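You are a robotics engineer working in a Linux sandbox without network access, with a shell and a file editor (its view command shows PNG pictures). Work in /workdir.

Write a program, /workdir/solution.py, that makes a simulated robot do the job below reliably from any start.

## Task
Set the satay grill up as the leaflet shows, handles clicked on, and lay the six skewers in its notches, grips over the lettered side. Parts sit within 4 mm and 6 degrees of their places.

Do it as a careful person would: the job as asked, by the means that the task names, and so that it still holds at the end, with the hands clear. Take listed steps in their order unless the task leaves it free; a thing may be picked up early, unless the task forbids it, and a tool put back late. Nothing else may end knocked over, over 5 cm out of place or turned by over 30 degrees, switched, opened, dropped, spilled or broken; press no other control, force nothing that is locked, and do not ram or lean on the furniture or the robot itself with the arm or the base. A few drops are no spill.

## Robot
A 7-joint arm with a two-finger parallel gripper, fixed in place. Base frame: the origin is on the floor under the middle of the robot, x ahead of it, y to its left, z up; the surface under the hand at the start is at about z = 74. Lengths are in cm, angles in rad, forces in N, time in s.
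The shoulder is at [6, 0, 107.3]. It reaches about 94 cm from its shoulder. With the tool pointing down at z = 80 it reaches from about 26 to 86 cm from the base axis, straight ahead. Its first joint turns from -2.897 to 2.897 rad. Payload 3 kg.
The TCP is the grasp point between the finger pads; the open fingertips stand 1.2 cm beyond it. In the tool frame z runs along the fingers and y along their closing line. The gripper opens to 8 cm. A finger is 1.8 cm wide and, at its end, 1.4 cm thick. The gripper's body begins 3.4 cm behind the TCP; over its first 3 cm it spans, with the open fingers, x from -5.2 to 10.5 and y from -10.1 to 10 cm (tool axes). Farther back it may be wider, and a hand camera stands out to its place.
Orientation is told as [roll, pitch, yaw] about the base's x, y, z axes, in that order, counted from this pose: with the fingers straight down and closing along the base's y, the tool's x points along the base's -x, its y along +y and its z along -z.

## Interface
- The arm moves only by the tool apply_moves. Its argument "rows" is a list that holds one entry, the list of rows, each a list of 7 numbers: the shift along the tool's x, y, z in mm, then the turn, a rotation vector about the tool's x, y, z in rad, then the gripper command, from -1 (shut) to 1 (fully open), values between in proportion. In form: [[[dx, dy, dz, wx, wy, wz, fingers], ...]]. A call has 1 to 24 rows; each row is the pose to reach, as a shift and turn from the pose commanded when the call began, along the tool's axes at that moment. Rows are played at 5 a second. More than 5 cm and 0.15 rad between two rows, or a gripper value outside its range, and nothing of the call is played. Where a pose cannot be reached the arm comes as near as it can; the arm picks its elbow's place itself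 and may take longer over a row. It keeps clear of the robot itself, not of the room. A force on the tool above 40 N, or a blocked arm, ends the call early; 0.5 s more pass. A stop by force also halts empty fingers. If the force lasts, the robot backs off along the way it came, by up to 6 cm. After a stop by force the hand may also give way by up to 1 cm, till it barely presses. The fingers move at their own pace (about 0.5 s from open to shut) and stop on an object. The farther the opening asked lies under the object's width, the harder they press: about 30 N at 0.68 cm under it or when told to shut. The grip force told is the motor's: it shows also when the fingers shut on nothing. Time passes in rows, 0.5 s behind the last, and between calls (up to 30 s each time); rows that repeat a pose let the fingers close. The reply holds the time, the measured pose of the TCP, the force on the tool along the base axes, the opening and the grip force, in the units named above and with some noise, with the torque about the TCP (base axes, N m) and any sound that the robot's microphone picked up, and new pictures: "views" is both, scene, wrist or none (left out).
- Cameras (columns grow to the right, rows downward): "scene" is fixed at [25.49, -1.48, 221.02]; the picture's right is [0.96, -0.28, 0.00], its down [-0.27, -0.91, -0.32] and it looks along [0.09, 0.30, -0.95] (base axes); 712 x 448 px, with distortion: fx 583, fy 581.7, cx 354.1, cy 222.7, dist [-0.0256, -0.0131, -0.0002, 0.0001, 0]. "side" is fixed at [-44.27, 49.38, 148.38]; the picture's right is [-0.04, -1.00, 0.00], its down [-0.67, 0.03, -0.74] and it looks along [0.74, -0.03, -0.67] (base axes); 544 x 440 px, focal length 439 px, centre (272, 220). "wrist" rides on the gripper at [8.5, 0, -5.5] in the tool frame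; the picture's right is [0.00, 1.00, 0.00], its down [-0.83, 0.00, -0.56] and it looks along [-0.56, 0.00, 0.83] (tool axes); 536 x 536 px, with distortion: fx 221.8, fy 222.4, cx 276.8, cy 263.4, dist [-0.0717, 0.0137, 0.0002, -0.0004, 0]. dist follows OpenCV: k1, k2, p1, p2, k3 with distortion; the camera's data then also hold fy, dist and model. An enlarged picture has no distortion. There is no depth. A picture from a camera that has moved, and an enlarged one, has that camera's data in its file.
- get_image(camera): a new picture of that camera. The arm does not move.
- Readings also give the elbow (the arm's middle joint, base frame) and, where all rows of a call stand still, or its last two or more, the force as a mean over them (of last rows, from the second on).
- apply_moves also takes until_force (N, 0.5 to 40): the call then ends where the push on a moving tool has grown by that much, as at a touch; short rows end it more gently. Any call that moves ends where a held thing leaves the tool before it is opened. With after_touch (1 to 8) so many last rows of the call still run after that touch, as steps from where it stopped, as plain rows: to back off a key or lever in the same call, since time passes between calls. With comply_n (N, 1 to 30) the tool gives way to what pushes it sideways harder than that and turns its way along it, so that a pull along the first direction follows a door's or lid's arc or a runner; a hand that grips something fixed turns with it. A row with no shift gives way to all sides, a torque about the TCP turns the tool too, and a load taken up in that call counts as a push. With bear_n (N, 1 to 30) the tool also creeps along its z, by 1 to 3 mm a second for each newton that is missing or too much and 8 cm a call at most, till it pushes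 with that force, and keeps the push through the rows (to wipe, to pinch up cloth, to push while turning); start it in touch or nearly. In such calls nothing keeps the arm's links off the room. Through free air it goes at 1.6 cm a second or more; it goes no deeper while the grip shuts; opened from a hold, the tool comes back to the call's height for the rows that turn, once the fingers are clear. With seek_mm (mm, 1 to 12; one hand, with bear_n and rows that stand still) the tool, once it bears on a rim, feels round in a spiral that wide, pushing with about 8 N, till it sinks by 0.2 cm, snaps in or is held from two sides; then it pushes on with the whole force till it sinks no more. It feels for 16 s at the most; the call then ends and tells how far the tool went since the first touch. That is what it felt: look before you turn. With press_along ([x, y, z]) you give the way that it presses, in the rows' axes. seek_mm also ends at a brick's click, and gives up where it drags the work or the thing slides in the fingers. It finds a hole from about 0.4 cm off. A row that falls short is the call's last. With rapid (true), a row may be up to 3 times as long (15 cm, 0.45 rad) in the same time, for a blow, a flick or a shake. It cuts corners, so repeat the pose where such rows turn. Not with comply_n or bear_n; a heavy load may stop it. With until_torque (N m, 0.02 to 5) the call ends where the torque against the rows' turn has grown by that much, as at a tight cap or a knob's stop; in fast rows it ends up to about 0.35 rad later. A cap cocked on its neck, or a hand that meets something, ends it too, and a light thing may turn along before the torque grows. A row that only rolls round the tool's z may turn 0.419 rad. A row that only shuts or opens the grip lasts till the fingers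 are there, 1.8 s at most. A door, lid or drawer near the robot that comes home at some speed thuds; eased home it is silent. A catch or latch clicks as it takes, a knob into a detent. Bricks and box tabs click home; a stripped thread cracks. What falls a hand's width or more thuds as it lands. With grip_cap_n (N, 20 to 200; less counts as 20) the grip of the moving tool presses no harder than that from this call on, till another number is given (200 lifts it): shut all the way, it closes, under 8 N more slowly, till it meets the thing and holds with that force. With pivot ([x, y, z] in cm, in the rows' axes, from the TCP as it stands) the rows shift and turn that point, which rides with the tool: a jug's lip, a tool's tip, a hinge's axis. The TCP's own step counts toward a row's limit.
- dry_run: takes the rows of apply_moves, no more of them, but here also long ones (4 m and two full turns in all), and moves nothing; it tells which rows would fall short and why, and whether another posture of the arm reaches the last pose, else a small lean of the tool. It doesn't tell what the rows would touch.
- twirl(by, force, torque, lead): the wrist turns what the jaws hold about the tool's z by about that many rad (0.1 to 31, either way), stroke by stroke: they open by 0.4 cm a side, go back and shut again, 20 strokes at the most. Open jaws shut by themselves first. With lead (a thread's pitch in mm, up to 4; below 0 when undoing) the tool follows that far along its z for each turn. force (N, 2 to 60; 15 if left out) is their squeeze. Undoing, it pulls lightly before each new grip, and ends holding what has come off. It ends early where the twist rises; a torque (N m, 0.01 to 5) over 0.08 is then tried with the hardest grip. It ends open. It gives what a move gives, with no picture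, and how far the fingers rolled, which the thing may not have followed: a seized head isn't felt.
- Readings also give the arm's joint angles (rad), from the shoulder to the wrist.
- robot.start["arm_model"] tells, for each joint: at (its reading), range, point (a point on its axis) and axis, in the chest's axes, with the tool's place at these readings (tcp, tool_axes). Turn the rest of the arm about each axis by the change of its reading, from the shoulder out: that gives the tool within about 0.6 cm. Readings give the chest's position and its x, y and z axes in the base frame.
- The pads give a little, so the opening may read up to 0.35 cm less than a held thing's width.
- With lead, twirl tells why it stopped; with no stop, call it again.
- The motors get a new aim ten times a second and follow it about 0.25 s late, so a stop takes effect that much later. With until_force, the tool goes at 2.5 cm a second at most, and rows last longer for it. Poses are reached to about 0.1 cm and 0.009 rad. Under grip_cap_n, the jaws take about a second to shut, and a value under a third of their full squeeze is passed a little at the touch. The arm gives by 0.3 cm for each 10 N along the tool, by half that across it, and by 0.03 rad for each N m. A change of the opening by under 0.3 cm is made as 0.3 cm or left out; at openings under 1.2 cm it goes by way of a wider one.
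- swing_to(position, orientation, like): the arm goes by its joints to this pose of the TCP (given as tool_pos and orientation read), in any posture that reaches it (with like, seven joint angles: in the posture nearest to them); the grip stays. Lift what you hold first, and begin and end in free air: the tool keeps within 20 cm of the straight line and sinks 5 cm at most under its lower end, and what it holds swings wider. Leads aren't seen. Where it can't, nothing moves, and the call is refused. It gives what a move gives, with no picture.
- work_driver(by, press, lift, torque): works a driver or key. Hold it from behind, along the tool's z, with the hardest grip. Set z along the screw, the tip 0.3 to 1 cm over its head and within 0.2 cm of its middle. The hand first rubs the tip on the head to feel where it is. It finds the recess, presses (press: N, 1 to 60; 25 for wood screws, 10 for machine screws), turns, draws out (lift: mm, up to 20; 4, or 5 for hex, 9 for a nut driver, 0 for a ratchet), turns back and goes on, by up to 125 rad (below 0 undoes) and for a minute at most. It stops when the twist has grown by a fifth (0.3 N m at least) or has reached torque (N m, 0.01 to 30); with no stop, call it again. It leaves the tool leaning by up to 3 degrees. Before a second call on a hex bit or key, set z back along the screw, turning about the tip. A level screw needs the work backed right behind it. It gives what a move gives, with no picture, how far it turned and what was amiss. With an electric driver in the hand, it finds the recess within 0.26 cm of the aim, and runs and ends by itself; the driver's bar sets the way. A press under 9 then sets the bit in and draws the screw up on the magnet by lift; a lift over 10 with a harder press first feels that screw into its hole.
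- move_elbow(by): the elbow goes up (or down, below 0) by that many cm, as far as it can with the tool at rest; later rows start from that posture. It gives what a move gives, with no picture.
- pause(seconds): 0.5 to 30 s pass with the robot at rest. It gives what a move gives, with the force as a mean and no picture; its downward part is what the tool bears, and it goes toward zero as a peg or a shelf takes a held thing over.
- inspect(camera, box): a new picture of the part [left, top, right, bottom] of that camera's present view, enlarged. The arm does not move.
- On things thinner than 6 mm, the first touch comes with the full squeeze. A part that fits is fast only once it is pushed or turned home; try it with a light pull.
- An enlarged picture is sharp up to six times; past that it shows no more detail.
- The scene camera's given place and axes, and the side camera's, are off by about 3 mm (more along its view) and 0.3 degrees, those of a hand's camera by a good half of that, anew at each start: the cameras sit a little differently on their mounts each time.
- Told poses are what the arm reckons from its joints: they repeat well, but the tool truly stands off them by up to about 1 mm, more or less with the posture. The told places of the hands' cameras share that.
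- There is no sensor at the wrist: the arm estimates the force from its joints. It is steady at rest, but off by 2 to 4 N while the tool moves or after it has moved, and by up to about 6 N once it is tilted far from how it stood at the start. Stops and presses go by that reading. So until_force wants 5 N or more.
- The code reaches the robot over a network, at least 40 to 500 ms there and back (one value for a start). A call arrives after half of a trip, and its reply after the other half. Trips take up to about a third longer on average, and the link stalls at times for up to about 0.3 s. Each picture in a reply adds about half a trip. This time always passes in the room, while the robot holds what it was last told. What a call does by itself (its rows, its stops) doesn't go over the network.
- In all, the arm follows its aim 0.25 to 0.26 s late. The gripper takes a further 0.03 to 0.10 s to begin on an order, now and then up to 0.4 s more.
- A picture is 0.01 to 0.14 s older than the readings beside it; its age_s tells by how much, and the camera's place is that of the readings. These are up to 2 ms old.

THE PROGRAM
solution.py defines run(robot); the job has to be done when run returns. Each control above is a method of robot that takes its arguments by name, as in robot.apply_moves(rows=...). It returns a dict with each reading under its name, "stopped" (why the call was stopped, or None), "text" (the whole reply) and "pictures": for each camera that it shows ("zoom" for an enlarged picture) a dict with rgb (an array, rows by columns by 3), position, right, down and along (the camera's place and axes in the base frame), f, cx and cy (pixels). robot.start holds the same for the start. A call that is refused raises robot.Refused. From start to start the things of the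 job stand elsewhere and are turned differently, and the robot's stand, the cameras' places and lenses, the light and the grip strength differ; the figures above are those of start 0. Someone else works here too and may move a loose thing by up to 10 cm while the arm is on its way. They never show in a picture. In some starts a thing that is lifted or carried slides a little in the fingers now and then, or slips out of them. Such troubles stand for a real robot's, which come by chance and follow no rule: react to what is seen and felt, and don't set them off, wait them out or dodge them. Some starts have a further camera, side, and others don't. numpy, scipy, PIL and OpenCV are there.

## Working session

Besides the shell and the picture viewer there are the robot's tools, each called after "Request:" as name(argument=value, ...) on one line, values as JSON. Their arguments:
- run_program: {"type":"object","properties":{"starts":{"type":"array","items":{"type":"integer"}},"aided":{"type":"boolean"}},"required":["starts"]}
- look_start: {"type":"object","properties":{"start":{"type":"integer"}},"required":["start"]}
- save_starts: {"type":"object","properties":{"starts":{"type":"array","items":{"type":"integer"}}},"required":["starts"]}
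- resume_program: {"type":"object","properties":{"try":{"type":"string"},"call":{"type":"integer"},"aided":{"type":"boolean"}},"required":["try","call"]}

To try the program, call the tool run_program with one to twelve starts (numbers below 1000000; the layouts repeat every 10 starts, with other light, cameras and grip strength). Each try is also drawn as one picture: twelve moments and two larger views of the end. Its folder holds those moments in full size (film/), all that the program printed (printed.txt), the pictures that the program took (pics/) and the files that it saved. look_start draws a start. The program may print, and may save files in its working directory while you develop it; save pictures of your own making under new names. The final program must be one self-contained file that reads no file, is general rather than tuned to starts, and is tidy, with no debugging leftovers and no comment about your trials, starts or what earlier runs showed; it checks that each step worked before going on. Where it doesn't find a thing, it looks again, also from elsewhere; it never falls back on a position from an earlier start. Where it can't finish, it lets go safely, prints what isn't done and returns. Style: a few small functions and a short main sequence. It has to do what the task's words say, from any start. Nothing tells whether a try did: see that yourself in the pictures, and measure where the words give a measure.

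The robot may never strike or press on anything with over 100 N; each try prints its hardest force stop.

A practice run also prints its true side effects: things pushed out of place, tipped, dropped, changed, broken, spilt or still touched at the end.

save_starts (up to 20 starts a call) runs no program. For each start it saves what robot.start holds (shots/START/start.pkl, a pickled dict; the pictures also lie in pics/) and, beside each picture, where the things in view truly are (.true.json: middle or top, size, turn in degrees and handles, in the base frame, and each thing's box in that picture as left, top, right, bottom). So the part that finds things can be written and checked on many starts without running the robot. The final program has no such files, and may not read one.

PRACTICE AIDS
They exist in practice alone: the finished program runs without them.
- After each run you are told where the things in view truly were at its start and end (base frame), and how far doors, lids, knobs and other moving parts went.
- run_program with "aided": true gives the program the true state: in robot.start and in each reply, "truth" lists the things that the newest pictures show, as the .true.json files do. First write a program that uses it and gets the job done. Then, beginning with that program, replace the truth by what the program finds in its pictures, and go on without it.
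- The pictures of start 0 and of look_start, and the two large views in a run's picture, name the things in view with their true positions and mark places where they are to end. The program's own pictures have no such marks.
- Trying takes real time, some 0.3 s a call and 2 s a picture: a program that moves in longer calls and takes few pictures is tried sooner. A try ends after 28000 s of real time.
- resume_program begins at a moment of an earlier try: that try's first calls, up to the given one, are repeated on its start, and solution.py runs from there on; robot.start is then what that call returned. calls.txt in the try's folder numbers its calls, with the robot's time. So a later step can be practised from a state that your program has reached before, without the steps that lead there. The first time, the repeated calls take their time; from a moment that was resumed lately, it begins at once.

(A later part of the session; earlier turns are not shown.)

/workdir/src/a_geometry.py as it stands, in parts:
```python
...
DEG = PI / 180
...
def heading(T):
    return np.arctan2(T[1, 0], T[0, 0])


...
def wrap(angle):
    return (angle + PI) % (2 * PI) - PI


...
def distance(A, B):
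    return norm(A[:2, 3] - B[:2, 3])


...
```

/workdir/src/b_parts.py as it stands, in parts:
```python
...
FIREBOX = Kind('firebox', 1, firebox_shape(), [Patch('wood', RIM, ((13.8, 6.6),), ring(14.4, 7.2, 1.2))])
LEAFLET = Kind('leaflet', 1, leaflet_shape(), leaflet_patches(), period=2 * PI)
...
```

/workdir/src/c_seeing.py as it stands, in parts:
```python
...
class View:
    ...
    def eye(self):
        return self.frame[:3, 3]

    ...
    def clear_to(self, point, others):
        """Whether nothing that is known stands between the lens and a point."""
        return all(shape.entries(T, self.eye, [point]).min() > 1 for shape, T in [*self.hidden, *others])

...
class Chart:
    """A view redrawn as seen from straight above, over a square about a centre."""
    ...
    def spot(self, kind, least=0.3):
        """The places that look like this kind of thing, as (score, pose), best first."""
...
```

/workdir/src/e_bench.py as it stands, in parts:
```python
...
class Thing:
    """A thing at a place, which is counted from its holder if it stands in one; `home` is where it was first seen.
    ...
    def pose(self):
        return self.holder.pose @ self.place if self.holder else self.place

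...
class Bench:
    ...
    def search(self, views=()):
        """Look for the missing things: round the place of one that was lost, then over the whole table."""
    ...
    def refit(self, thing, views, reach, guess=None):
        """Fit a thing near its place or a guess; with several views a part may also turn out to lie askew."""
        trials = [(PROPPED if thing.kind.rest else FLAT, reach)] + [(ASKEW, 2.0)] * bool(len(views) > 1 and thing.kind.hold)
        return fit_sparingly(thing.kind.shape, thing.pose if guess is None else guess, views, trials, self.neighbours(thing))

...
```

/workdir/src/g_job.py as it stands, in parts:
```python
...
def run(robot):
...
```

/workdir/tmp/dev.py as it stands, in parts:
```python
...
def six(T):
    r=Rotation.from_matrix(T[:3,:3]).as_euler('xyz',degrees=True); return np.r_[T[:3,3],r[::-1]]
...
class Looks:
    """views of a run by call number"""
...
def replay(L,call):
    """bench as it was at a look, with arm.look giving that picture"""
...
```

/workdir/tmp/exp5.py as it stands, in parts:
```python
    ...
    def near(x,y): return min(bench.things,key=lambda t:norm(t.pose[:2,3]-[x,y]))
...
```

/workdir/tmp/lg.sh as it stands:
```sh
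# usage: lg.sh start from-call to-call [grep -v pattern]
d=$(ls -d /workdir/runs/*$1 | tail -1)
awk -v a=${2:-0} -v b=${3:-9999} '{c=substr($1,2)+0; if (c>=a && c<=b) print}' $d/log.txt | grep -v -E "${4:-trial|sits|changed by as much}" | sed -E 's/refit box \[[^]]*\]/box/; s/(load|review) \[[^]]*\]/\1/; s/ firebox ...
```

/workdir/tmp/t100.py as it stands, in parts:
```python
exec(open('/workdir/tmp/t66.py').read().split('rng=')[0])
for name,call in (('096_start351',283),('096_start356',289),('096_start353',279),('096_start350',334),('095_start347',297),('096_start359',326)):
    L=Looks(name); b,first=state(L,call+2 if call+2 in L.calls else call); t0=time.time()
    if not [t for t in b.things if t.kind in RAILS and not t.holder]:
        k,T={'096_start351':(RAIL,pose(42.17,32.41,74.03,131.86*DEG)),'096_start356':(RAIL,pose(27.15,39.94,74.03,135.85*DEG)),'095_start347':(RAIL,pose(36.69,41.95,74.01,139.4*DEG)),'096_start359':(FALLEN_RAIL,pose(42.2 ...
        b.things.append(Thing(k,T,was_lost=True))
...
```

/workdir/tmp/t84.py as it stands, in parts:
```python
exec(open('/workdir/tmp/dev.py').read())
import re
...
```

View /workdir/tmp/v.png

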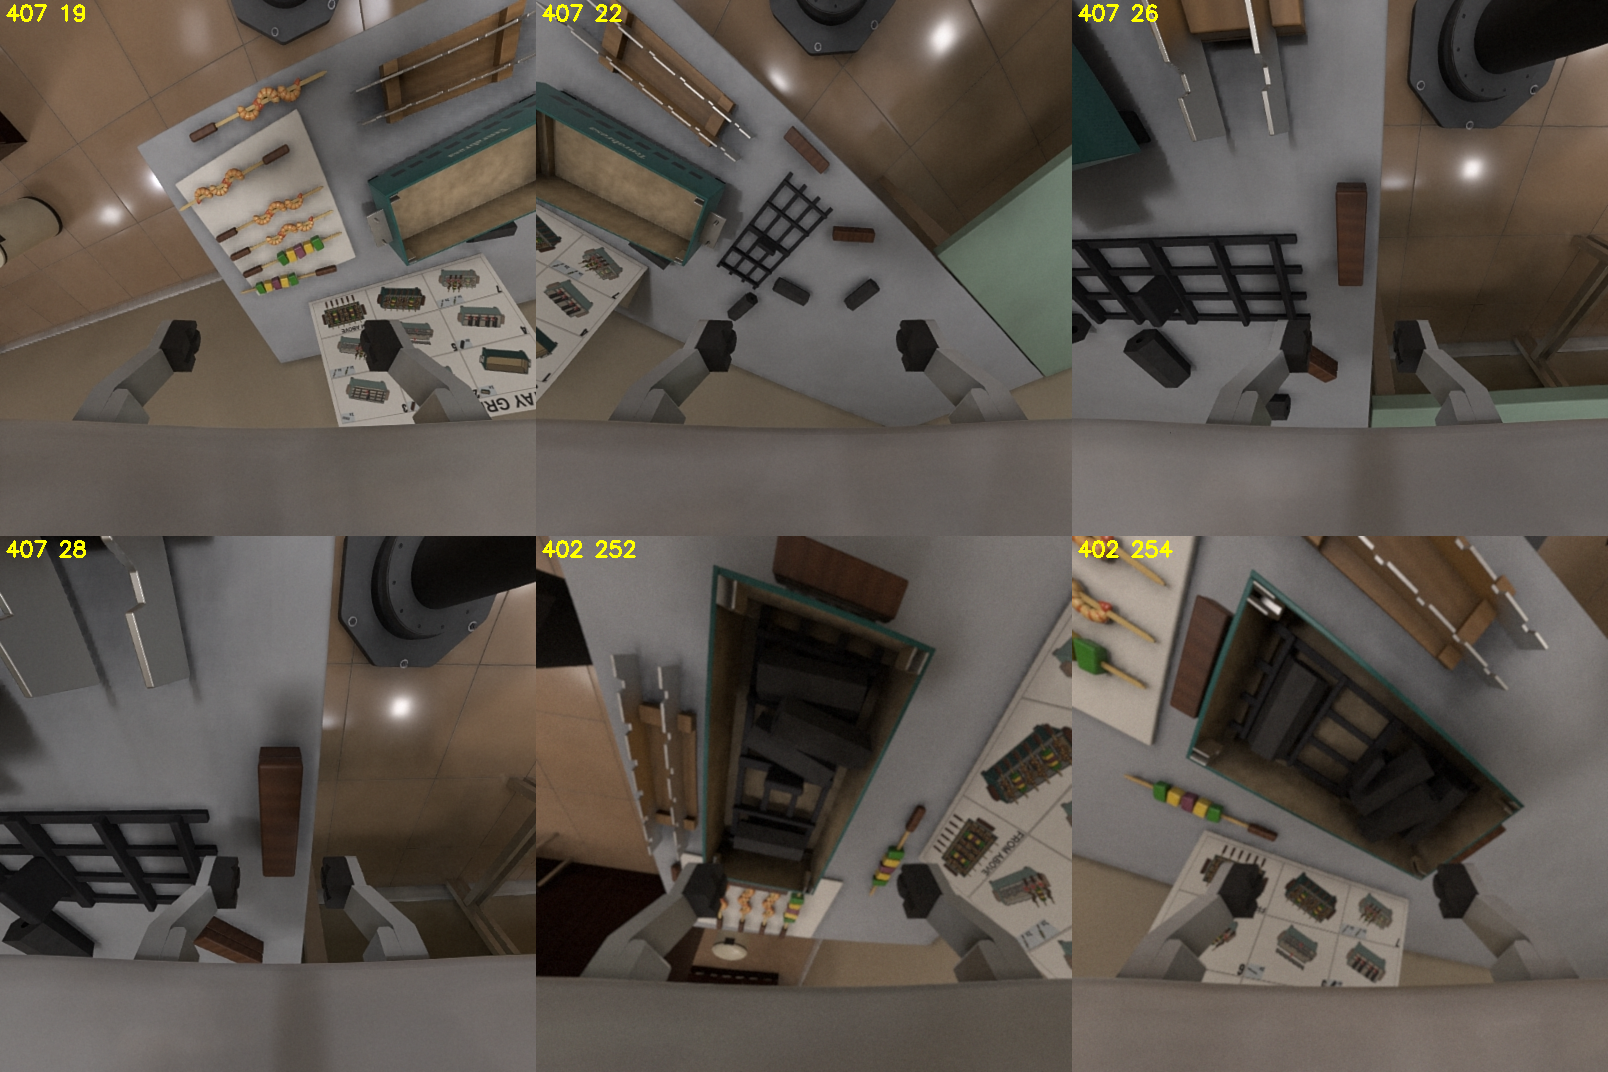

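```bash
cd /workdir; cat tmp/dev.py | cut -c1-220; sed -n '/^class Chart/,$p' src/c_seeing.py | head -75; sed -n '/^MATERIALS/,/^}/p' src/*.py
```

```text
import sys,json,pickle,glob,time
for _f in sorted(glob.glob('/workdir/src/[a-y]_*.py')): exec(compile(open(_f).read(),_f,'exec'))
np.set_printoptions(precision=2,suppress=True,linewidth=170)
def toolpose(pos,ori):
    T=np.eye(4); T[:3,:3]=Rotation.from_euler('xyz',ori).as_matrix()@np.diag([-1.,1,-1]); T[:3,3]=pos; return T
def oldview(run,name,cam,opening=8.0):
    d=pickle.load(open(f'/workdir/runs/{run}/{name}.pkl','rb'))
    return View(d['pic'],cam,[(hand_shape(opening),toolpose(d['tool_pos'],d['orientation']))])
def six(T):
    r=Rotation.from_matrix(T[:3,:3]).as_euler('xyz',degrees=True); return np.r_[T[:3,3],r[::-1]]
def draw(view,items,scale=1,others=(),gamma=0.7):
    im=(255*(view.picture['rgb'][:,:,::-1]/255.)**gamma).astype(np.uint8)
    im=cv2.resize(im,None,fx=scale,fy=scale,interpolation=cv2.INTER_CUBIC)
    for shape,T in items:
        P,_,_,_=shape.outline(T,view.eye,[*view.hidden,*others])
        for u,v in (view.project(P)+0.5)*scale-0.5:
            if u>-100: cv2.circle(im,(int(round(u*16)),int(round(v*16))),14,(0,0,255),-1,cv2.LINE_AA,4)
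    return im
def sheet(ims,cols,out='/workdir/tmp/a.png'):
    H=max(i.shape[0] for i in ims); W=max(i.shape[1] for i in ims); rows=(len(ims)+cols-1)//cols
    M=np.zeros((rows*H,cols*W,3),np.uint8)
    for k,i in enumerate(ims): M[k//cols*H:k//cols*H+i.shape[0],k%cols*W:k%cols*W+i.shape[1]]=i
    cv2.imwrite(out,M)
def residuals(shape,T,V,reach=0.3,sym=(1,1,0),least=12,others=()):
    R={}
    for v in V:
        lever,off,st,px=edge_candidates(v,shape,T,reach,others)
        if not len(px): continue
        P,al,out,m=shape.outline(T,v.eye,[*v.hidden,*others]); s=v.sees(P,6); P=apply(inv(T),P[s]); out=out[s]@T[:3,:3]; al=al[s]@T[:3,:3]
        b=(st*np.exp(-0.5*(off/(0.8*reach))**2)).argmax(1); r=off[np.arange(len(b)),b]; ok=st[np.arange(len(b)),b]>0.3
        core=shape.samples[np.argmin(norm(P[:,None]-shape.samples[None,:,:3],axis=2),axis=1),:3]
        for p,o,a,x in zip(core[ok],out[ok],al[ok],r[ok]):
            k=np.abs(a).argmax(); sg=np.where(np.array(sym)>0,np.sign(p),1)
            if abs(a[k])<0.99: continue
            key=('xyz'[k],)+tuple(np.round(np.delete(p*sg,k),2).tolist())
            R.setdefault(key,[]).append(np.r_[np.delete(o*sg,k),x])
    for k,v in sorted(R.items()):
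        v=np.array(v)
        if len(v)>least: print('   ',k,len(v),'move',np.linalg.solve(v[:,:2].T@v[:,:2]+0.3*np.eye(2),v[:,:2].T@v[:,2]),'n',v[:,:2].mean(0),'r',v[:,2].mean().round(3))
def vortho(view,T,u,v,w,ur,vr,s=40,gamma=0.6):
    us=np.arange(ur[0],ur[1],1/s); vs=np.arange(vr[1],vr[0],-1/s); X=np.zeros((len(vs),len(us),3))+w
    X[...,u]=us[None]; X[...,v]=vs[:,None]
    im=cv2.remap(view.picture['rgb'][:,:,::-1].copy(),view.project(apply(T,X)).astype(np.float32),None,cv2.INTER_CUBIC)
    im=(255*(im/255.)**gamma).astype(np.uint8)
    for a in range(int(np.ceil(ur[0])),int(ur[1])+1):
        if s<20 and a%5: continue
        for b in range(int(np.ceil(vr[0])),int(vr[1])+1):
          if s>=20 or b%5==0: cv2.drawMarker(im,(int(round((a-ur[0])*s)),int(round((vr[1]-b)*s))),(0,0,255),cv2.MARKER_CROSS,5)
        cv2.putText(im,str(a),(int((a-ur[0])*s)-6,12),0,0.4,(0,255,255),1)
    for b in range(int(np.ceil(vr[0])),int(vr[1])+1): cv2.putText(im,str(b),(0,int((vr[1]-b)*s)+4),0,0.4,(0,255,255),1)
    return im
def shot(s,c):
    d=pickle.load(open(f'/workdir/shots/{s}/start.pkl','rb'))
    return View(d['pictures'][c],Camera(),[(hand_shape(8.0),toolpose(d['tool_pos'],d['orientation']))])
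def truth(s):
    T={}
    for c in ('scene','wrist','side'):
        for t in json.load(open(f'/workdir/shots/{s}/pics/000_{c}.true.json'))['things']: T[(t['name'],tuple(t['centre']))]=t
    return list(T.values())
def true_poses(tr):
    out=[]
    for t in tr:
        n=t['name']; x,y,z=t['centre']; a=t['yaw']*DEG
        if 'firebox' in n: out.append((FIREBOX,pose(x,y,74,a)))
        elif 'grate' in n: out.append((GRATE,pose(x,y,z-2.25,a+PI/2)))
        elif 'log' in n: out.append((LOG,pose(x,y,z-1.7,a+PI/2)))
        elif 'handle' in n: out.append((HANDLE,pose(x,y,z-1.2,a+PI/2)))
        elif 'rail' in n: out.append((RAIL,pose(x,y,z-1.8,a)))
        elif 'skewer' in n: out.append((SHRIMP if 'shrimp' in n else VEGETABLE,pose(x,y,z,a+PI/2)@pose(2.4)))
    r=[T for k,T in out if k is RAIL]
    if len(r)==2: out.append((STAND,pose(*(r[0][:2,3]+r[1][:2,3])/2,74,heading(r[0]))))
    return out
exec(open('/workdir/tmp/devtail.py').read()); DEV['offline']=True
import os
def rundir(name): return sorted(glob.glob(f'/workdir/runs/{name}' if '_' in str(name) else f'/workdir/runs/*_start{name}'))[-1]
def load_pic(f):
    d=json.load(open(f[:-4]+'.json')); d['rgb']=cv2.imread(f)[:,:,::-1].copy(); return d
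class Looks:
    """views of a run by call number"""
    def __init__(s,name):
        s.dir=rundir(name); s.rows=[json.loads(l) for l in open(s.dir+'/looks.txt')]
        s.files=sorted((f for f in glob.glob(s.dir+'/pics/*.png') if not os.path.basename(f).startswith('000') and 'side' not in f),key=lambda f:int(os.path.basename(f).split('_')[0]))
        if not glob.glob(s.dir+'/pics/000*'): s.files=[f for f in s.files if os.path.basename(f).split('_')[0]!=os.path.basename(s.files[0]).split('_')[0]]
        s.truths=dict(json.loads(l) for l in open(s.dir+'/truths.txt')) if os.path.exists(s.dir+'/truths.txt') else {}
        s.cams={'wrist':Camera(),'scene':Camera()}; s.calls=[r[0] for r in s.rows]
        for r in s.rows: s.cams[r[1]].mount=np.array(r[5])
        for c in s.calls[:12]: s[c]
        if os.path.exists(s.dir+'/truth.json'): DEV['truth']=json.load(open(s.dir+'/truth.json'))
    def __getitem__(s,call):
        i=s.calls.index(call); r=s.rows[i]
        v=View(load_pic(s.files[i]),s.cams[r[1]],[(hand_shape(round(r[2],1)),np.array(r[3]))]); v.name=r[1]; v.tool=np.array(r[3]); v.opening=r[2]; return v
class FakeRobot:
    start=pickle.load(open('/workdir/shots/0/start.pkl','rb'))
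def fake_bench(B):
    b=Bench(FakeRobot); b.missing=[]; b.box=Thing(FIREBOX,B); b.things=[b.box]; b.centre=B[:3,3].copy(); return b
def logged(name,key):
    import re
    for l in open(rundir(name)+'/log.txt'):
        if key in l:
            x,y,z,a,p,r=map(float,re.search(r'\[([^\]]*)\]',l.split(key)[1]).group(1).split()); yield int(l[1:].split()[0]),pose(x,y,z,a*DEG,p*DEG,r*DEG)
KINDS={k.name:k for k in (FIREBOX,LEAFLET,BOARD,STAND,GRATE,HANDLE,LOG,RAIL,FALLEN_RAIL,SHRIMP,VEGETABLE)}
def replay(L,call):
    """bench as it was at a look, with arm.look giving that picture"""
    r=L.rows[L.calls.index(call)]; st=r[6]; b=Bench(FakeRobot); v=L[call]
    b.things=[Thing(KINDS[n],np.array(P)) for n,P,h in st['things']]
    for t,(n,P,h) in zip(b.things,st['things']): t.holder=None if h is None else b.things[h]
    b.box=b.things[0]; b.centre=np.array(st['centre']); b.arm.cameras=L.cams
    if st['held'] is not None: b.held=b.things[st['held']]; b.grip=np.array(st['grip'])
    T=v.tool; b.arm.reply=dict(tool_pos=T[:3,3],orientation=Rotation.from_matrix((T@DOWN)[:3,:3]).as_euler('xyz'),opening=v.opening)
    b.arm.look=lambda name='wrist': v
    b.table=[c[:2] for t in b.things for c in apply(t.pose,t.kind.shape.solids[0].corners)]
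    DEV['truth']=L.truths.get(call,DEV['truth']); DEV['calls']=call
    return b,v
def drawfit(view,shape,T,others=(),gamma=0.6,scale=1):
    im=draw(view,[],scale=scale,gamma=gamma)
    P,_,_,_=shape.outline(T,view.eye,[*view.hidden,*others]); P=P[view.sees(P,6)]
    lever,off,st,px=edge_candidates(view,shape,T,0.15,others)
    s=ramp((st*(np.abs(off)<(1.2*px+0.04)[:,None])).max(axis=1),0.15,0.45)
    for (u,v),k in zip((view.project(P)+0.5)*scale-0.5,s): cv2.circle(im,(int(round(u*16)),int(round(v*16))),20,(0,int(255*k),int(255*(1-k))),-1,cv2.LINE_AA,4)
    return im
class Chart:
    """A view redrawn as seen from straight above, over a square about a centre."""

    def __init__(self, view, centre, half):
        self.view, self.layers = view, {}
        steps = np.arange(-half, half, CELL)
        self.grid = np.stack([*np.meshgrid(centre[0] + steps, centre[1] + steps), np.full((len(steps),) * 2, centre[2])], -1)

    def layer(self, material, z):
        """How much each cell at that height looks like the material."""
        if (material, z) not in self.layers:
            points = self.grid + [0, 0, z]
            colour = self.view.colours(points).astype(np.float32)
            window = np.ones((int((13 if material == 'black' else 6.2) / CELL) | 1,) * 2)
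            darkness = cv2.morphologyEx(colour[..., 0], cv2.MORPH_BLACKHAT, window)
            if material == 'ink':
                suits = ramp(darkness, 0.1, 0.35)
            elif material == 'white':
                backdrop = colour[..., 0] + darkness
                suits = ramp(backdrop - cv2.blur(backdrop, window.shape), 0, 0.05)
            elif material == 'black':
                suits = ramp(darkness, 0.4, 0.85) * ramp(np.hypot(colour[..., 1], colour[..., 2]), 0.3, 0.18)
            elif material == 'brown':
                suits = ramp(darkness, 0.15, 0.35) * likeness('brown', colour)
            else:
                suits = likeness(material, colour)
            self.layers[material, z] = (suits * self.view.sees(points)).astype(np.float32)
        return self.layers[material, z]

    def spot(self, kind, least=0.3):
        """The places that look like this kind of thing, as (score, pose), best first."""
        best, best_yaw = np.zeros((2, *self.grid.shape[:2]))
        turns = int(kind.period * min(np.ptp(kind.shape.corners[:, :2], axis=0).max(), 22) / 1.4)
        for yaw in np.arange(turns) * kind.period / turns:
            scores = [cv2.filter2D(self.layer(patch.material, patch.z), -1, stencil(patch, yaw))
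                      for patch in kind.patches]
            score = np.prod(np.maximum(scores, 0.03), axis=0) ** (1 / len(scores))
            best_yaw[score > best], best = yaw, np.maximum(best, score)
        peaks = np.nonzero((best > least) & (best == ndimage.maximum_filter(best, int(4 / CELL))))
        spots = [(score, pose(*point + [0, 0, kind.rest], yaw))
                 for score, point, yaw in zip(best[peaks], self.grid[peaks], best_yaw[peaks])]
        return sorted(spots, key=lambda spot: -spot[0])


@lru_cache(2048)
def stencil(patch, yaw):
    """The filter that takes the mean inside a turned patch less the mean outside it."""
    size = max(np.hypot(max(np.abs(span(x))), max(np.abs(span(y)))) for x, y in patch.inside + patch.outside)
    steps = CELL * np.arange(-int(size / CELL) - 1, int(size / CELL) + 2)
    turned = (steps[None] + 1j * steps[:, None]) * np.exp(-1j * yaw)

    def within(value, extent):
        low, high = span(extent)
        return ramp(np.minimum(value - low, high - value), -CELL / 2, CELL / 2)

    def mean(rectangles):
        cover = sum(within(turned.real, x) * within(turned.imag, y) for x, y in rectangles)
        return cover / max(np.sum(cover), 1)

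    return (mean(patch.inside) - 1.8 * mean(patch.outside)).astype(np.float32)


# ---------------------------------------------------------------- fitting shapes to edges

NOISE, FAINT = 4, 0.07


def edge_candidates(view, shape, T, reach, others):
    """For each outline point: how a step of the part or camera moves it, and the edges found across it."""
    point, along, out, material = shape.outline(T, view.eye, [*view.hidden, *others])
    seen = view.sees(point, 6)
    point, along, out, material = point[seen], along[seen], out[seen], material[seen]
    if len(point) == 0:
        return np.zeros((0, 12)), np.zeros((0, 41)), np.zeros((0, 41)), np.zeros(0)
    pixel = 0.02 / norm(view.project(point + 0.02 * out) - view.project(point), axis=1)
```

```bash
cd /workdir; cat > tmp/t110.py <<'EOF'
exec(open('/workdir/tmp/dev.py').read())
import re
from multiprocessing import Pool
def job(run):
    L=Looks(run); s=int(run.split('start')[1])
    ref=[r for r in glob.glob(f'/workdir/runs/09[4-7]_start3?{s%10}') if 'seen' in ''.join(l for l in open(r+'/log.txt') if 'leaflet' in l)][0]
    TL=[T for l in open(ref+'/log.txt') if 'seen' in l and 'leaflet' in l for x,y,z,a,p,r in [map(float,re.search(r'seen \[([^\]]*)\]',l).group(1).split())] for T in [pose(x,y,z,a*DEG)]][0]
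    n=int([l for l in open(L.dir+'/log.txt') if 'finds leaflet' in l][0][1:].split()[0])
    calls=[c for c in L.calls if c<=n][2:]; b,v=replay(L,calls[-1]); out=[run,str(six(inv(b.box.pose)@TL))]
    V=[L[c] for c in calls]
    for c,view in zip(calls,V):
        ch=Chart(view,b.centre,min(65,1.3*(view.eye[2]-b.centre[2])+distance(view.frame,b.box.pose)))
        sp=ch.spot(LEAFLET,0.1); near=[(i,round(float(s),2)) for i,(s,T) in enumerate(sp) if distance(T,TL)<3 and abs(wrap(heading(T)-heading(TL)))<0.2]
        out.append(f'{c}{view.name[0]} top {sp[0][0] if sp else 0:.2f} true {near[:1]} clear {view.clear_to(TL[:3,3]+[0,0,2.5],[(FIREBOX.shape,b.box.pose)])}')
    f=b.refit(Thing(LEAFLET,TL),[v for v in V if v.name=='wrist'],1.6); out.append(f'fit {f.support:.2f} {f.points}')
    return '\n  '.join(out)
for o in Pool(6).map(job,['103_start407','096_start353','096_start357',os.path.basename(glob.glob('/workdir/runs/0[89]*_start223')[0]),'097_start367','097_start363']): print(o)
EOF
python tmp/t110.py
```

```text
[26 0s] trial [78.39 9.25 74.23 -89.99 0.67 0.32] s=0.90 n=185
[25 0s] trial [78.35 9.24 74.21 -90.31 0.04 0.2] s=0.95 n=185
[25 0s] trial [78.42 9.24 74.23 -89.96 0.78 0.26] s=0.89 n=181
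[24 0s] trial [65.11 55.26 74.18 -45.64 0.1 0.36] s=0.93 n=186
[23 0s] trial [65.19 55.43 74.18 -45.17 0.66 0.36] s=0.91 n=191
103_start407
  [16.08 18.59  0.04 -8.74  0.    0.  ]
  4w top 0.44 true [(15, 0.27)] clear False
  7w top 0.25 true [] clear False
  10w top 0.36 true [] clear True
  12w top 0.35 true [] clear True
  19w top 0.50 true [(7, 0.3)] clear True
  20s top 0.42 true [(25, 0.33)] clear True
  22w top 0.48 true [] clear True
  23s top 0.42 true [(33, 0.33)] clear True
  fit 0.91 191
096_start353
  [ 4.71 26.54  0.09  1.52  0.    0.  ]
  5w top 0.48 true [(57, 0.21)] clear True
  8w top 0.24 true [] clear True
  11w top 0.42 true [] clear True
  14w top 0.25 true [] clear True
  21w top 0.53 true [(9, 0.37)] clear True
  22s top 0.59 true [(17, 0.4)] clear True
  25w top 0.41 true [] clear True
  26s top 0.55 true [(9, 0.4)] clear True
  fit 0.90 185
096_start357
  [16.15 18.57  0.04 -8.96  0.    0.  ]
  5w top 0.42 true [] clear False
  8w top 0.23 true [(29, 0.15)] clear False
  11w top 0.38 true [] clear True
  14w top 0.32 true [] clear True
  21w top 0.48 true [(9, 0.3)] clear True
  22s top 0.54 true [(5, 0.4)] clear True
  24w top 0.46 true [] clear True
  25s top 0.54 true [(7, 0.4)] clear True
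  fit 0.90 185
091_start223
  [ 4.69 26.6   0.11  1.56  0.    0.  ]
  5w top 0.43 true [] clear False
  8w top 0.23 true [(47, 0.13)] clear True
  11w top 0.39 true [] clear True
  14w top 0.29 true [] clear True
  21w top 0.54 true [(8, 0.35)] clear True
  22s top 0.48 true [(21, 0.34)] clear True
  24w top 0.40 true [] clear True
  25s top 0.50 true [(19, 0.33)] clear True
  fit 0.95 185
097_start367
  [15.99 18.66  0.07 -8.72  0.    0.  ]
  5w top 0.42 true [] clear True
  8w top 0.27 true [] clear False
  11w top 0.34 true [] clear True
  13w top 0.33 true [] clear True
  20w top 0.50 true [(7, 0.33)] clear True
  21s top 0.86 true [(0, 0.86)] clear True
  23w top 0.46 true [] clear True
  24s top 0.85 true [(0, 0.85)] clear True
  fit 0.93 186
097_start363
  [ 4.63 26.53  0.08  1.6   0.    0.  ]
  5w top 0.46 true [(67, 0.19)] clear True
  8w top 0.23 true [] clear True
  11w top 0.39 true [] clear True
  14w top 0.27 true [] clear True
  21w top 0.51 true [] clear True
  22s top 0.58 true [(0, 0.58)] clear True
  24w top 0.43 true [] clear True
  25s top 0.58 true [(0, 0.58)] clear True
  fit 0.89 181
```

```bash
cd /workdir; sed -n '/^class Fit/,/^def /p' src/c_seeing.py | head -24; cat runs/09[4-7]_*/log.txt runs/103_*/log.txt runs/091_*/log.txt runs/08[1-9]_*/log.txt 2>/dev/null | grep " seen " | python -c "
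import sys,re,collections,numpy as np
D=collections.defaultdict(list)
for l in sys.stdin:
    c=int(l[1:].split()[0]); s=float(re.search(r's=([\d.]+)',l).group(1)); n=int(re.search(r'n=(\d+)',l).group(1)); e=re.search(r'err=\[([^\]]*)\]',l)
    bad=bool(e) and np.hypot(*map(float,e.group(1).split()[:2]))>2.5
    D[(l.split()[-1] if 'skewer' not in l else 'skewer','first' if c<30 else 'later','BAD' if bad else 'ok')].append((n,s))
for k,v in sorted(D.items()):
    v=np.array(v); print(k,len(v),'n',np.sort(v[:,0])[:6],'s',np.sort(v[:,1])[:4])
"
```

```text
class Fit:
    pose: np.ndarray
    support: float
    points: int

    def good(self, support=0.5, points=20):
        return self.support >= support and self.points >= points

    def merit(self, enough=300):
        return self.support ** 2 * min(self.points, enough)


def fit(shape, guess, views, slack, reach=0.6, others=(), mount_slack=(1e-6,) * 6):
('board', 'first', 'ok') 60 n [380. 382. 386. 386. 387. 387.] s [0.81 0.82 0.83 0.83]
('grate', 'first', 'ok') 60 n [1268. 1323. 1327. 1346. 1348. 1351.] s [0.89 0.9  0.9  0.91]
('grate', 'later', 'ok') 2 n [1204. 1216.] s [0.99 0.99]
('handle', 'first', 'ok') 120 n [132. 136. 141. 147. 152. 156.] s [0.88 0.89 0.89 0.9 ]
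('handle', 'later', 'ok') 1 n [374.] s [1.]
('leaflet', 'first', 'ok') 56 n [156. 156. 157. 158. 160. 164.] s [0.8  0.81 0.82 0.83]
('leaflet', 'later', 'ok') 1 n [71.] s [0.87]
('log', 'first', 'ok') 240 n [179. 179. 186. 197. 199. 223.] s [0.64 0.7  0.7  0.73]
('log', 'later', 'BAD') 6 n [25. 59. 66. 66. 67. 67.] s [0.67 0.7  0.73 0.73]
('log', 'later', 'ok') 25 n [233. 293. 298. 396. 411. 413.] s [0.8  0.82 0.82 0.84]
('skewer', 'first', 'ok') 360 n [168. 169. 171. 177. 180. 183.] s [0.58 0.63 0.65 0.66]
('skewer', 'later', 'BAD') 1 n [222.] s [0.86]
('skewer', 'later', 'ok') 9 n [147. 177. 229. 270. 278. 283.] s [0.94 0.94 0.95 0.96]
('stand', 'first', 'ok') 60 n [397. 398. 400. 401. 403. 414.] s [0.55 0.73 0.73 0.77]
('stand', 'later', 'ok') 1 n [166.] s [0.76]
```

```bash
cd /workdir; W=150 sh tmp/lg.sh 103_start405 362 700 | grep -E "RUMM|seen|TROUBLE|PLAN|FORCED|NUDGE" | head -32; echo; W=150 sh tmp/lg.sh 103_start406 352 420 | grep -E "RUMM|seen|TROUBLE|PLAN|FORCED|NUDGE" | head -8; python - <<'EOF'
import cv2,numpy as np,glob,json
ims=[]
for d,lo,hi in (('103_start405',363,371),('103_start406',354,362)):
    fs=sorted(glob.glob(f'/workdir/runs/{d}/pics/*_wrist.png'))
    L=[json.loads(l)[:2] for l in open(f'/workdir/runs/{d}/looks.txt')]; W=[c for c,n in L if n=='wrist']
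    for i in [W.index(c) for c in W if lo<c<hi][:3]:
        im=cv2.imread(fs[i+1])[:400]; cv2.putText(im,f'{d[-3:]} {W[i]}',(5,20),0,0.7,(0,255,255),2); ims.append(im)
ims=(ims+[ims[0]*0]*6)[:6]
cv2.imwrite('/workdir/tmp/v.png',np.vstack([np.hstack(ims[:3]),np.hstack(ims[3:])]))
EOF
```

```text
[362] FORCED DROP vegetable skewer [53.63 35.39 90.54 -159.72 -0.92 179.58]
[363] TROUBLE the arm was stopped on its way (None)
[370] RUMMAGED [49.65 46.27 84.48 -39.52 1.39 -2.56] s=0.34 n=131 err=[-15.9 -15. 3.7 41.5] tilt=92 vegetable skewer
[389] PLAN vegetable skewer [72.91 18.04 75.66 135.24 0.13 0.] grip [-11. 0. 0.65 0. 0. 0.] 3.000 None
[417] PLAN shrimp skewer [58.59 3.41 75.45 135.41 0.62 0.02] grip [-11. 0. 0.65 0. 0. 0.] 3.000 None
[442] PLAN shrimp skewer [62.2 7.11 75.45 135.12 0.48 0.] grip [-11. 0. 0.65 0. 0. 0.] 3.000 None
[467] TROUBLE no vegetable skewer was found
[473] RUMMAGED [45.96 42.81 85.2 50.38 0.43 -0.07] s=0.91 n=72 err=[-0.1 -4.6 0.2 0.4] vegetable skewer
[491] TROUBLE no vegetable skewer was found
[498] RUMMAGED [46.45 41.77 86.1 44.77 -5.1 -1.06] s=0.46 n=153 err=[-0.6 -5.6 1.1 -5.2] vegetable skewer
[516] TROUBLE no vegetable skewer was found
[523] RUMMAGED [45.93 42.76 85.12 50.54 -0.05 2.21] s=0.95 n=118 err=[-0.2 -4.6 0.1 0.5] vegetable skewer
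[523] PLAN vegetable skewer [45.93 42.76 85.12 50.54 -0.05 2.21] grip [-11. 0. 0.65 0. 0. 0.] 3.000 None
[527] TROUBLE the vegetable skewer is not where it was
[534] RUMMAGED [45.96 42.76 85.21 50.81 0.55 3.84] s=0.82 n=192 err=[-0.2 -4.6 0.2 0.8] vegetable skewer
[534] PLAN vegetable skewer [45.96 42.76 85.21 50.81 0.55 3.84] grip [-11. 0. 0.65 0. 0. 0.] 3.000 None
[562] TROUBLE a shrimp skewer is not in its place
[569] RUMMAGED [42.57 45.77 85.13 50.13 -0.37 2.65] s=0.97 n=84 err=[0. -4.6 0.1 -0.9] shrimp skewer
[589] PLAN shrimp skewer [65.76 10.79 75.46 135.09 0.24 0.01] grip [-11. 0. 0.65 0. 0. 0.] 3.000 None
[616] PLAN shrimp skewer [69.33 14.42 75.53 135.09 0.12 0.] grip [-11. 0. 0.65 0. 0. 0.] 3.000 None
[645] RUMMAGED [42.57 45.75 85.18 50.3 -0.09 0.26] s=0.90 n=87 err=[0.1 4.4 0.2 0.3] shrimp skewer
[662] TROUBLE no shrimp skewer was found
[669] RUMMAGED [42.53 45.69 85.17 50.21 -0.17 6.1] s=0.92 n=156 err=[0. 4.4 0.2 0.2] shrimp skewer
[669] PLAN shrimp skewer [42.53 45.69 85.17 50.21 -0.17 6.1] grip [-11. 0. 0.65 0. 0. 0.] 3.000 None
[671] TROUBLE the shrimp skewer is not where it was
[677] RUMMAGED [42.64 45.71 85.36 51.04 1.44 8.78] s=0.73 n=168 err=[0.1 4.4 0.4 1.] shrimp skewer
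[677] PLAN shrimp skewer [42.64 45.71 85.36 51.04 1.44 8.78] grip [-11. 0. 0.65 0. 0. 0.] 3.000 None
[688] FORCED DROP shrimp skewer [49.34 25.67 91.48 -129.79 0. -180.]
[689] TROUBLE the arm was stopped on its way (None)
[696] RUMMAGED [56.82 34.7 85.33 51.35 0.09 8.65] s=0.85 n=253 err=[0.6 -4.6 0.3 1.3] shrimp skewer
[696] PLAN shrimp skewer [56.82 34.7 85.33 51.35 0.09 8.65] grip [-11. 0. 0.65 0. 0. 0.] 3.000 None

[353] FORCED DROP vegetable skewer [53.34 31.45 91.6 -85.81 0.04 179.78]
[354] TROUBLE the arm was stopped on its way (None)
[361] RUMMAGED [60.72 43.17 82.17 -123.74 -19.55 -3.76] s=0.27 n=230 err=[1. 0.1 0.5 -177.7] tilt=41 vegetable skewer
[379] PLAN vegetable skewer [64.36 39.64 75.05 -26.57 -0.16 -0.01] grip [7.2 0. 1.3 45. 0. 0.] 0.000 [7.56 -7.99]
[389] PLAN vegetable skewer [71.87 31.85 74.94 -26.76 -0.23 -0.01] grip [-11. 0. 0.84 180. -15. 0.] 3.000 None
[392] PLAN vegetable skewer [71.51 31.81 74.9 -27.1 -0.86 0.] grip [-10.2 0. 0.84 180. -15. 0.] 3.000 None
[420] NUDGE vegetable skewer [-0.24 -0.43] 0.129 [-11. 0. 0.65 0. 0. 0.] 3.000
```

View /workdir/tmp/v.png

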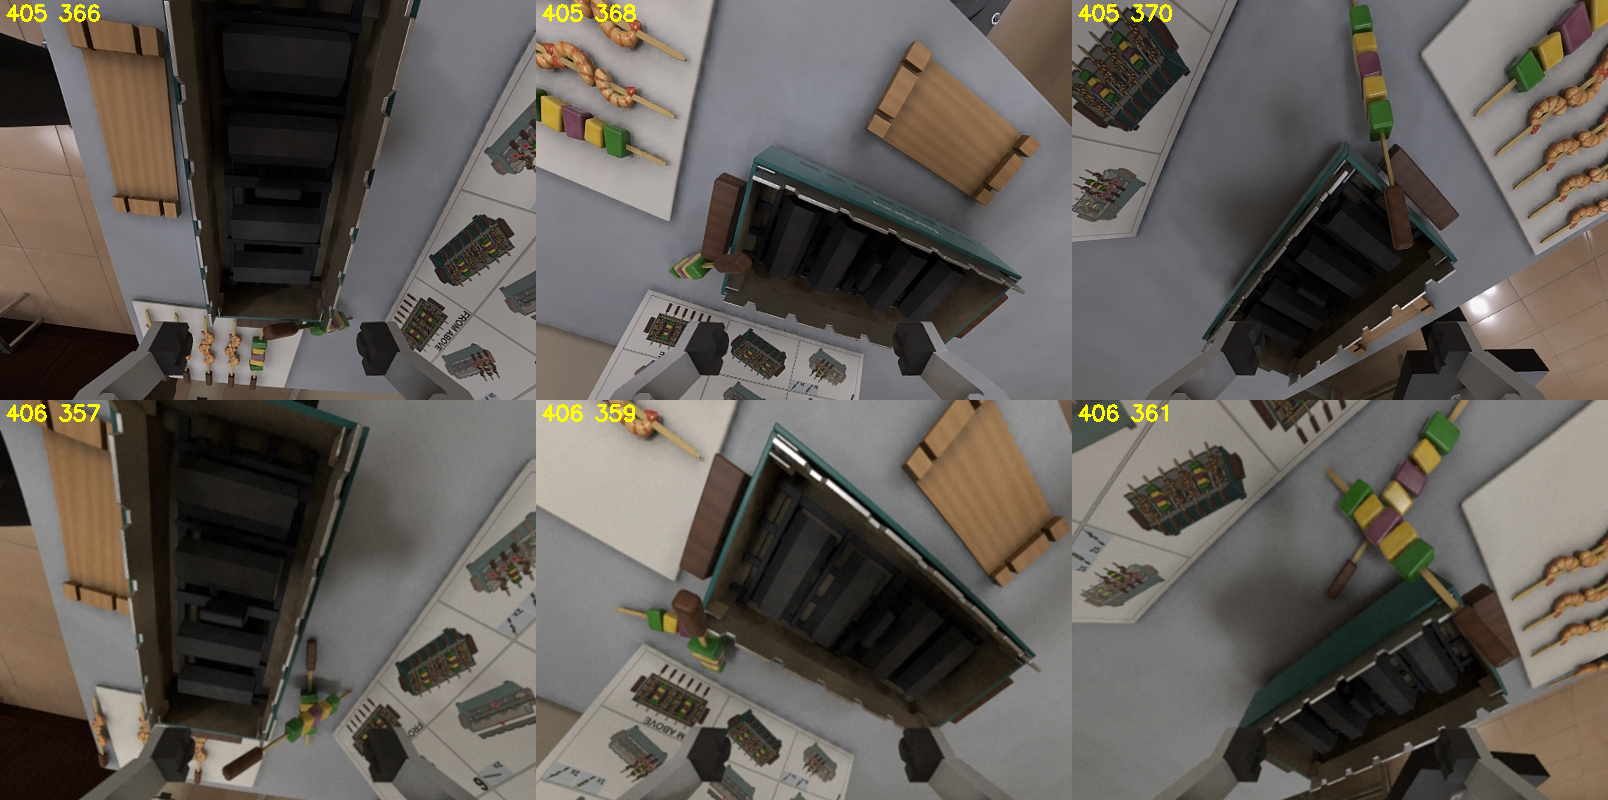

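```bash
cd /workdir; grep -n -A22 "^def likeness" src/c_seeing.py src/a_geometry.py | cut -d- -f3- | head -30; grep -n -B1 -A12 "^COLOURS\|^MATERIAL\|^TINTS" src/*.py | cut -d- -f3- | head -24; sed -n '/    def sees/,/^class Chart/p' src/c_seeing.py | head -34
```

```text
src/c_seeing.py:9:def likeness(material, colour):
    """How well colours (log brightness, log red/green, log green/blue) suit a material, 0 to 1."""
    _, red, yellow = np.moveaxis(colour, -1, 0)
    if material == 'teal':
        return ramp(-red, 0.06, 0.2) * ramp(yellow, 0.5, 0.3)
    if material == 'brown':
        return ramp(red - 0.5 * yellow, 0.06, 0.14)
    if material == 'bamboo':
        return ramp(yellow - 0.7 * red, 0.08, 0.2) * ramp(red, -0.1, 0)
    if material == 'wood':
        return ramp(red, 0.05, 0.12) * ramp(yellow, 0.11, 0.2)
    if material == 'green':
        return ramp(-red, 0.08, 0.2) * ramp(yellow, 0.25, 0.45)
    if material == 'orange':
        return ramp(red, 0.1, 0.2) * ramp(yellow, 0.15, 0.3) * ramp(yellow - 2.5 * red, 0.1, -0.1)
    if material == 'food':
        return ramp(np.hypot(red, yellow), 0.18, 0.32)
    return ramp(np.hypot(red, yellow), 0.2, 0.1)


@dataclass
class Camera:
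    """What has been learnt about a camera: the error of its told pose, and its colour cast."""
    def sees(self, points, margin=3):
        pixel = self.project(points)
        return ((pixel > margin) & (pixel < np.array(self.image.shape[1::-1]) - 1 - margin)).all(axis=-1)

    def clear_to(self, point, others):
        """Whether nothing that is known stands between the lens and a point."""
        return all(shape.entries(T, self.eye, [point]).min() > 1 for shape, T in [*self.hidden, *others])

    def colours(self, points):
        """The colours at a two-dimensional array of points."""
        pixel = self.project(points).astype(np.float32)
        return cv2.remap(self.image, pixel, None, cv2.INTER_LINEAR, borderMode=cv2.BORDER_REPLICATE) - self.camera.cast


# ---------------------------------------------------------------- spotting things

CELL = 0.4


class Chart:
```

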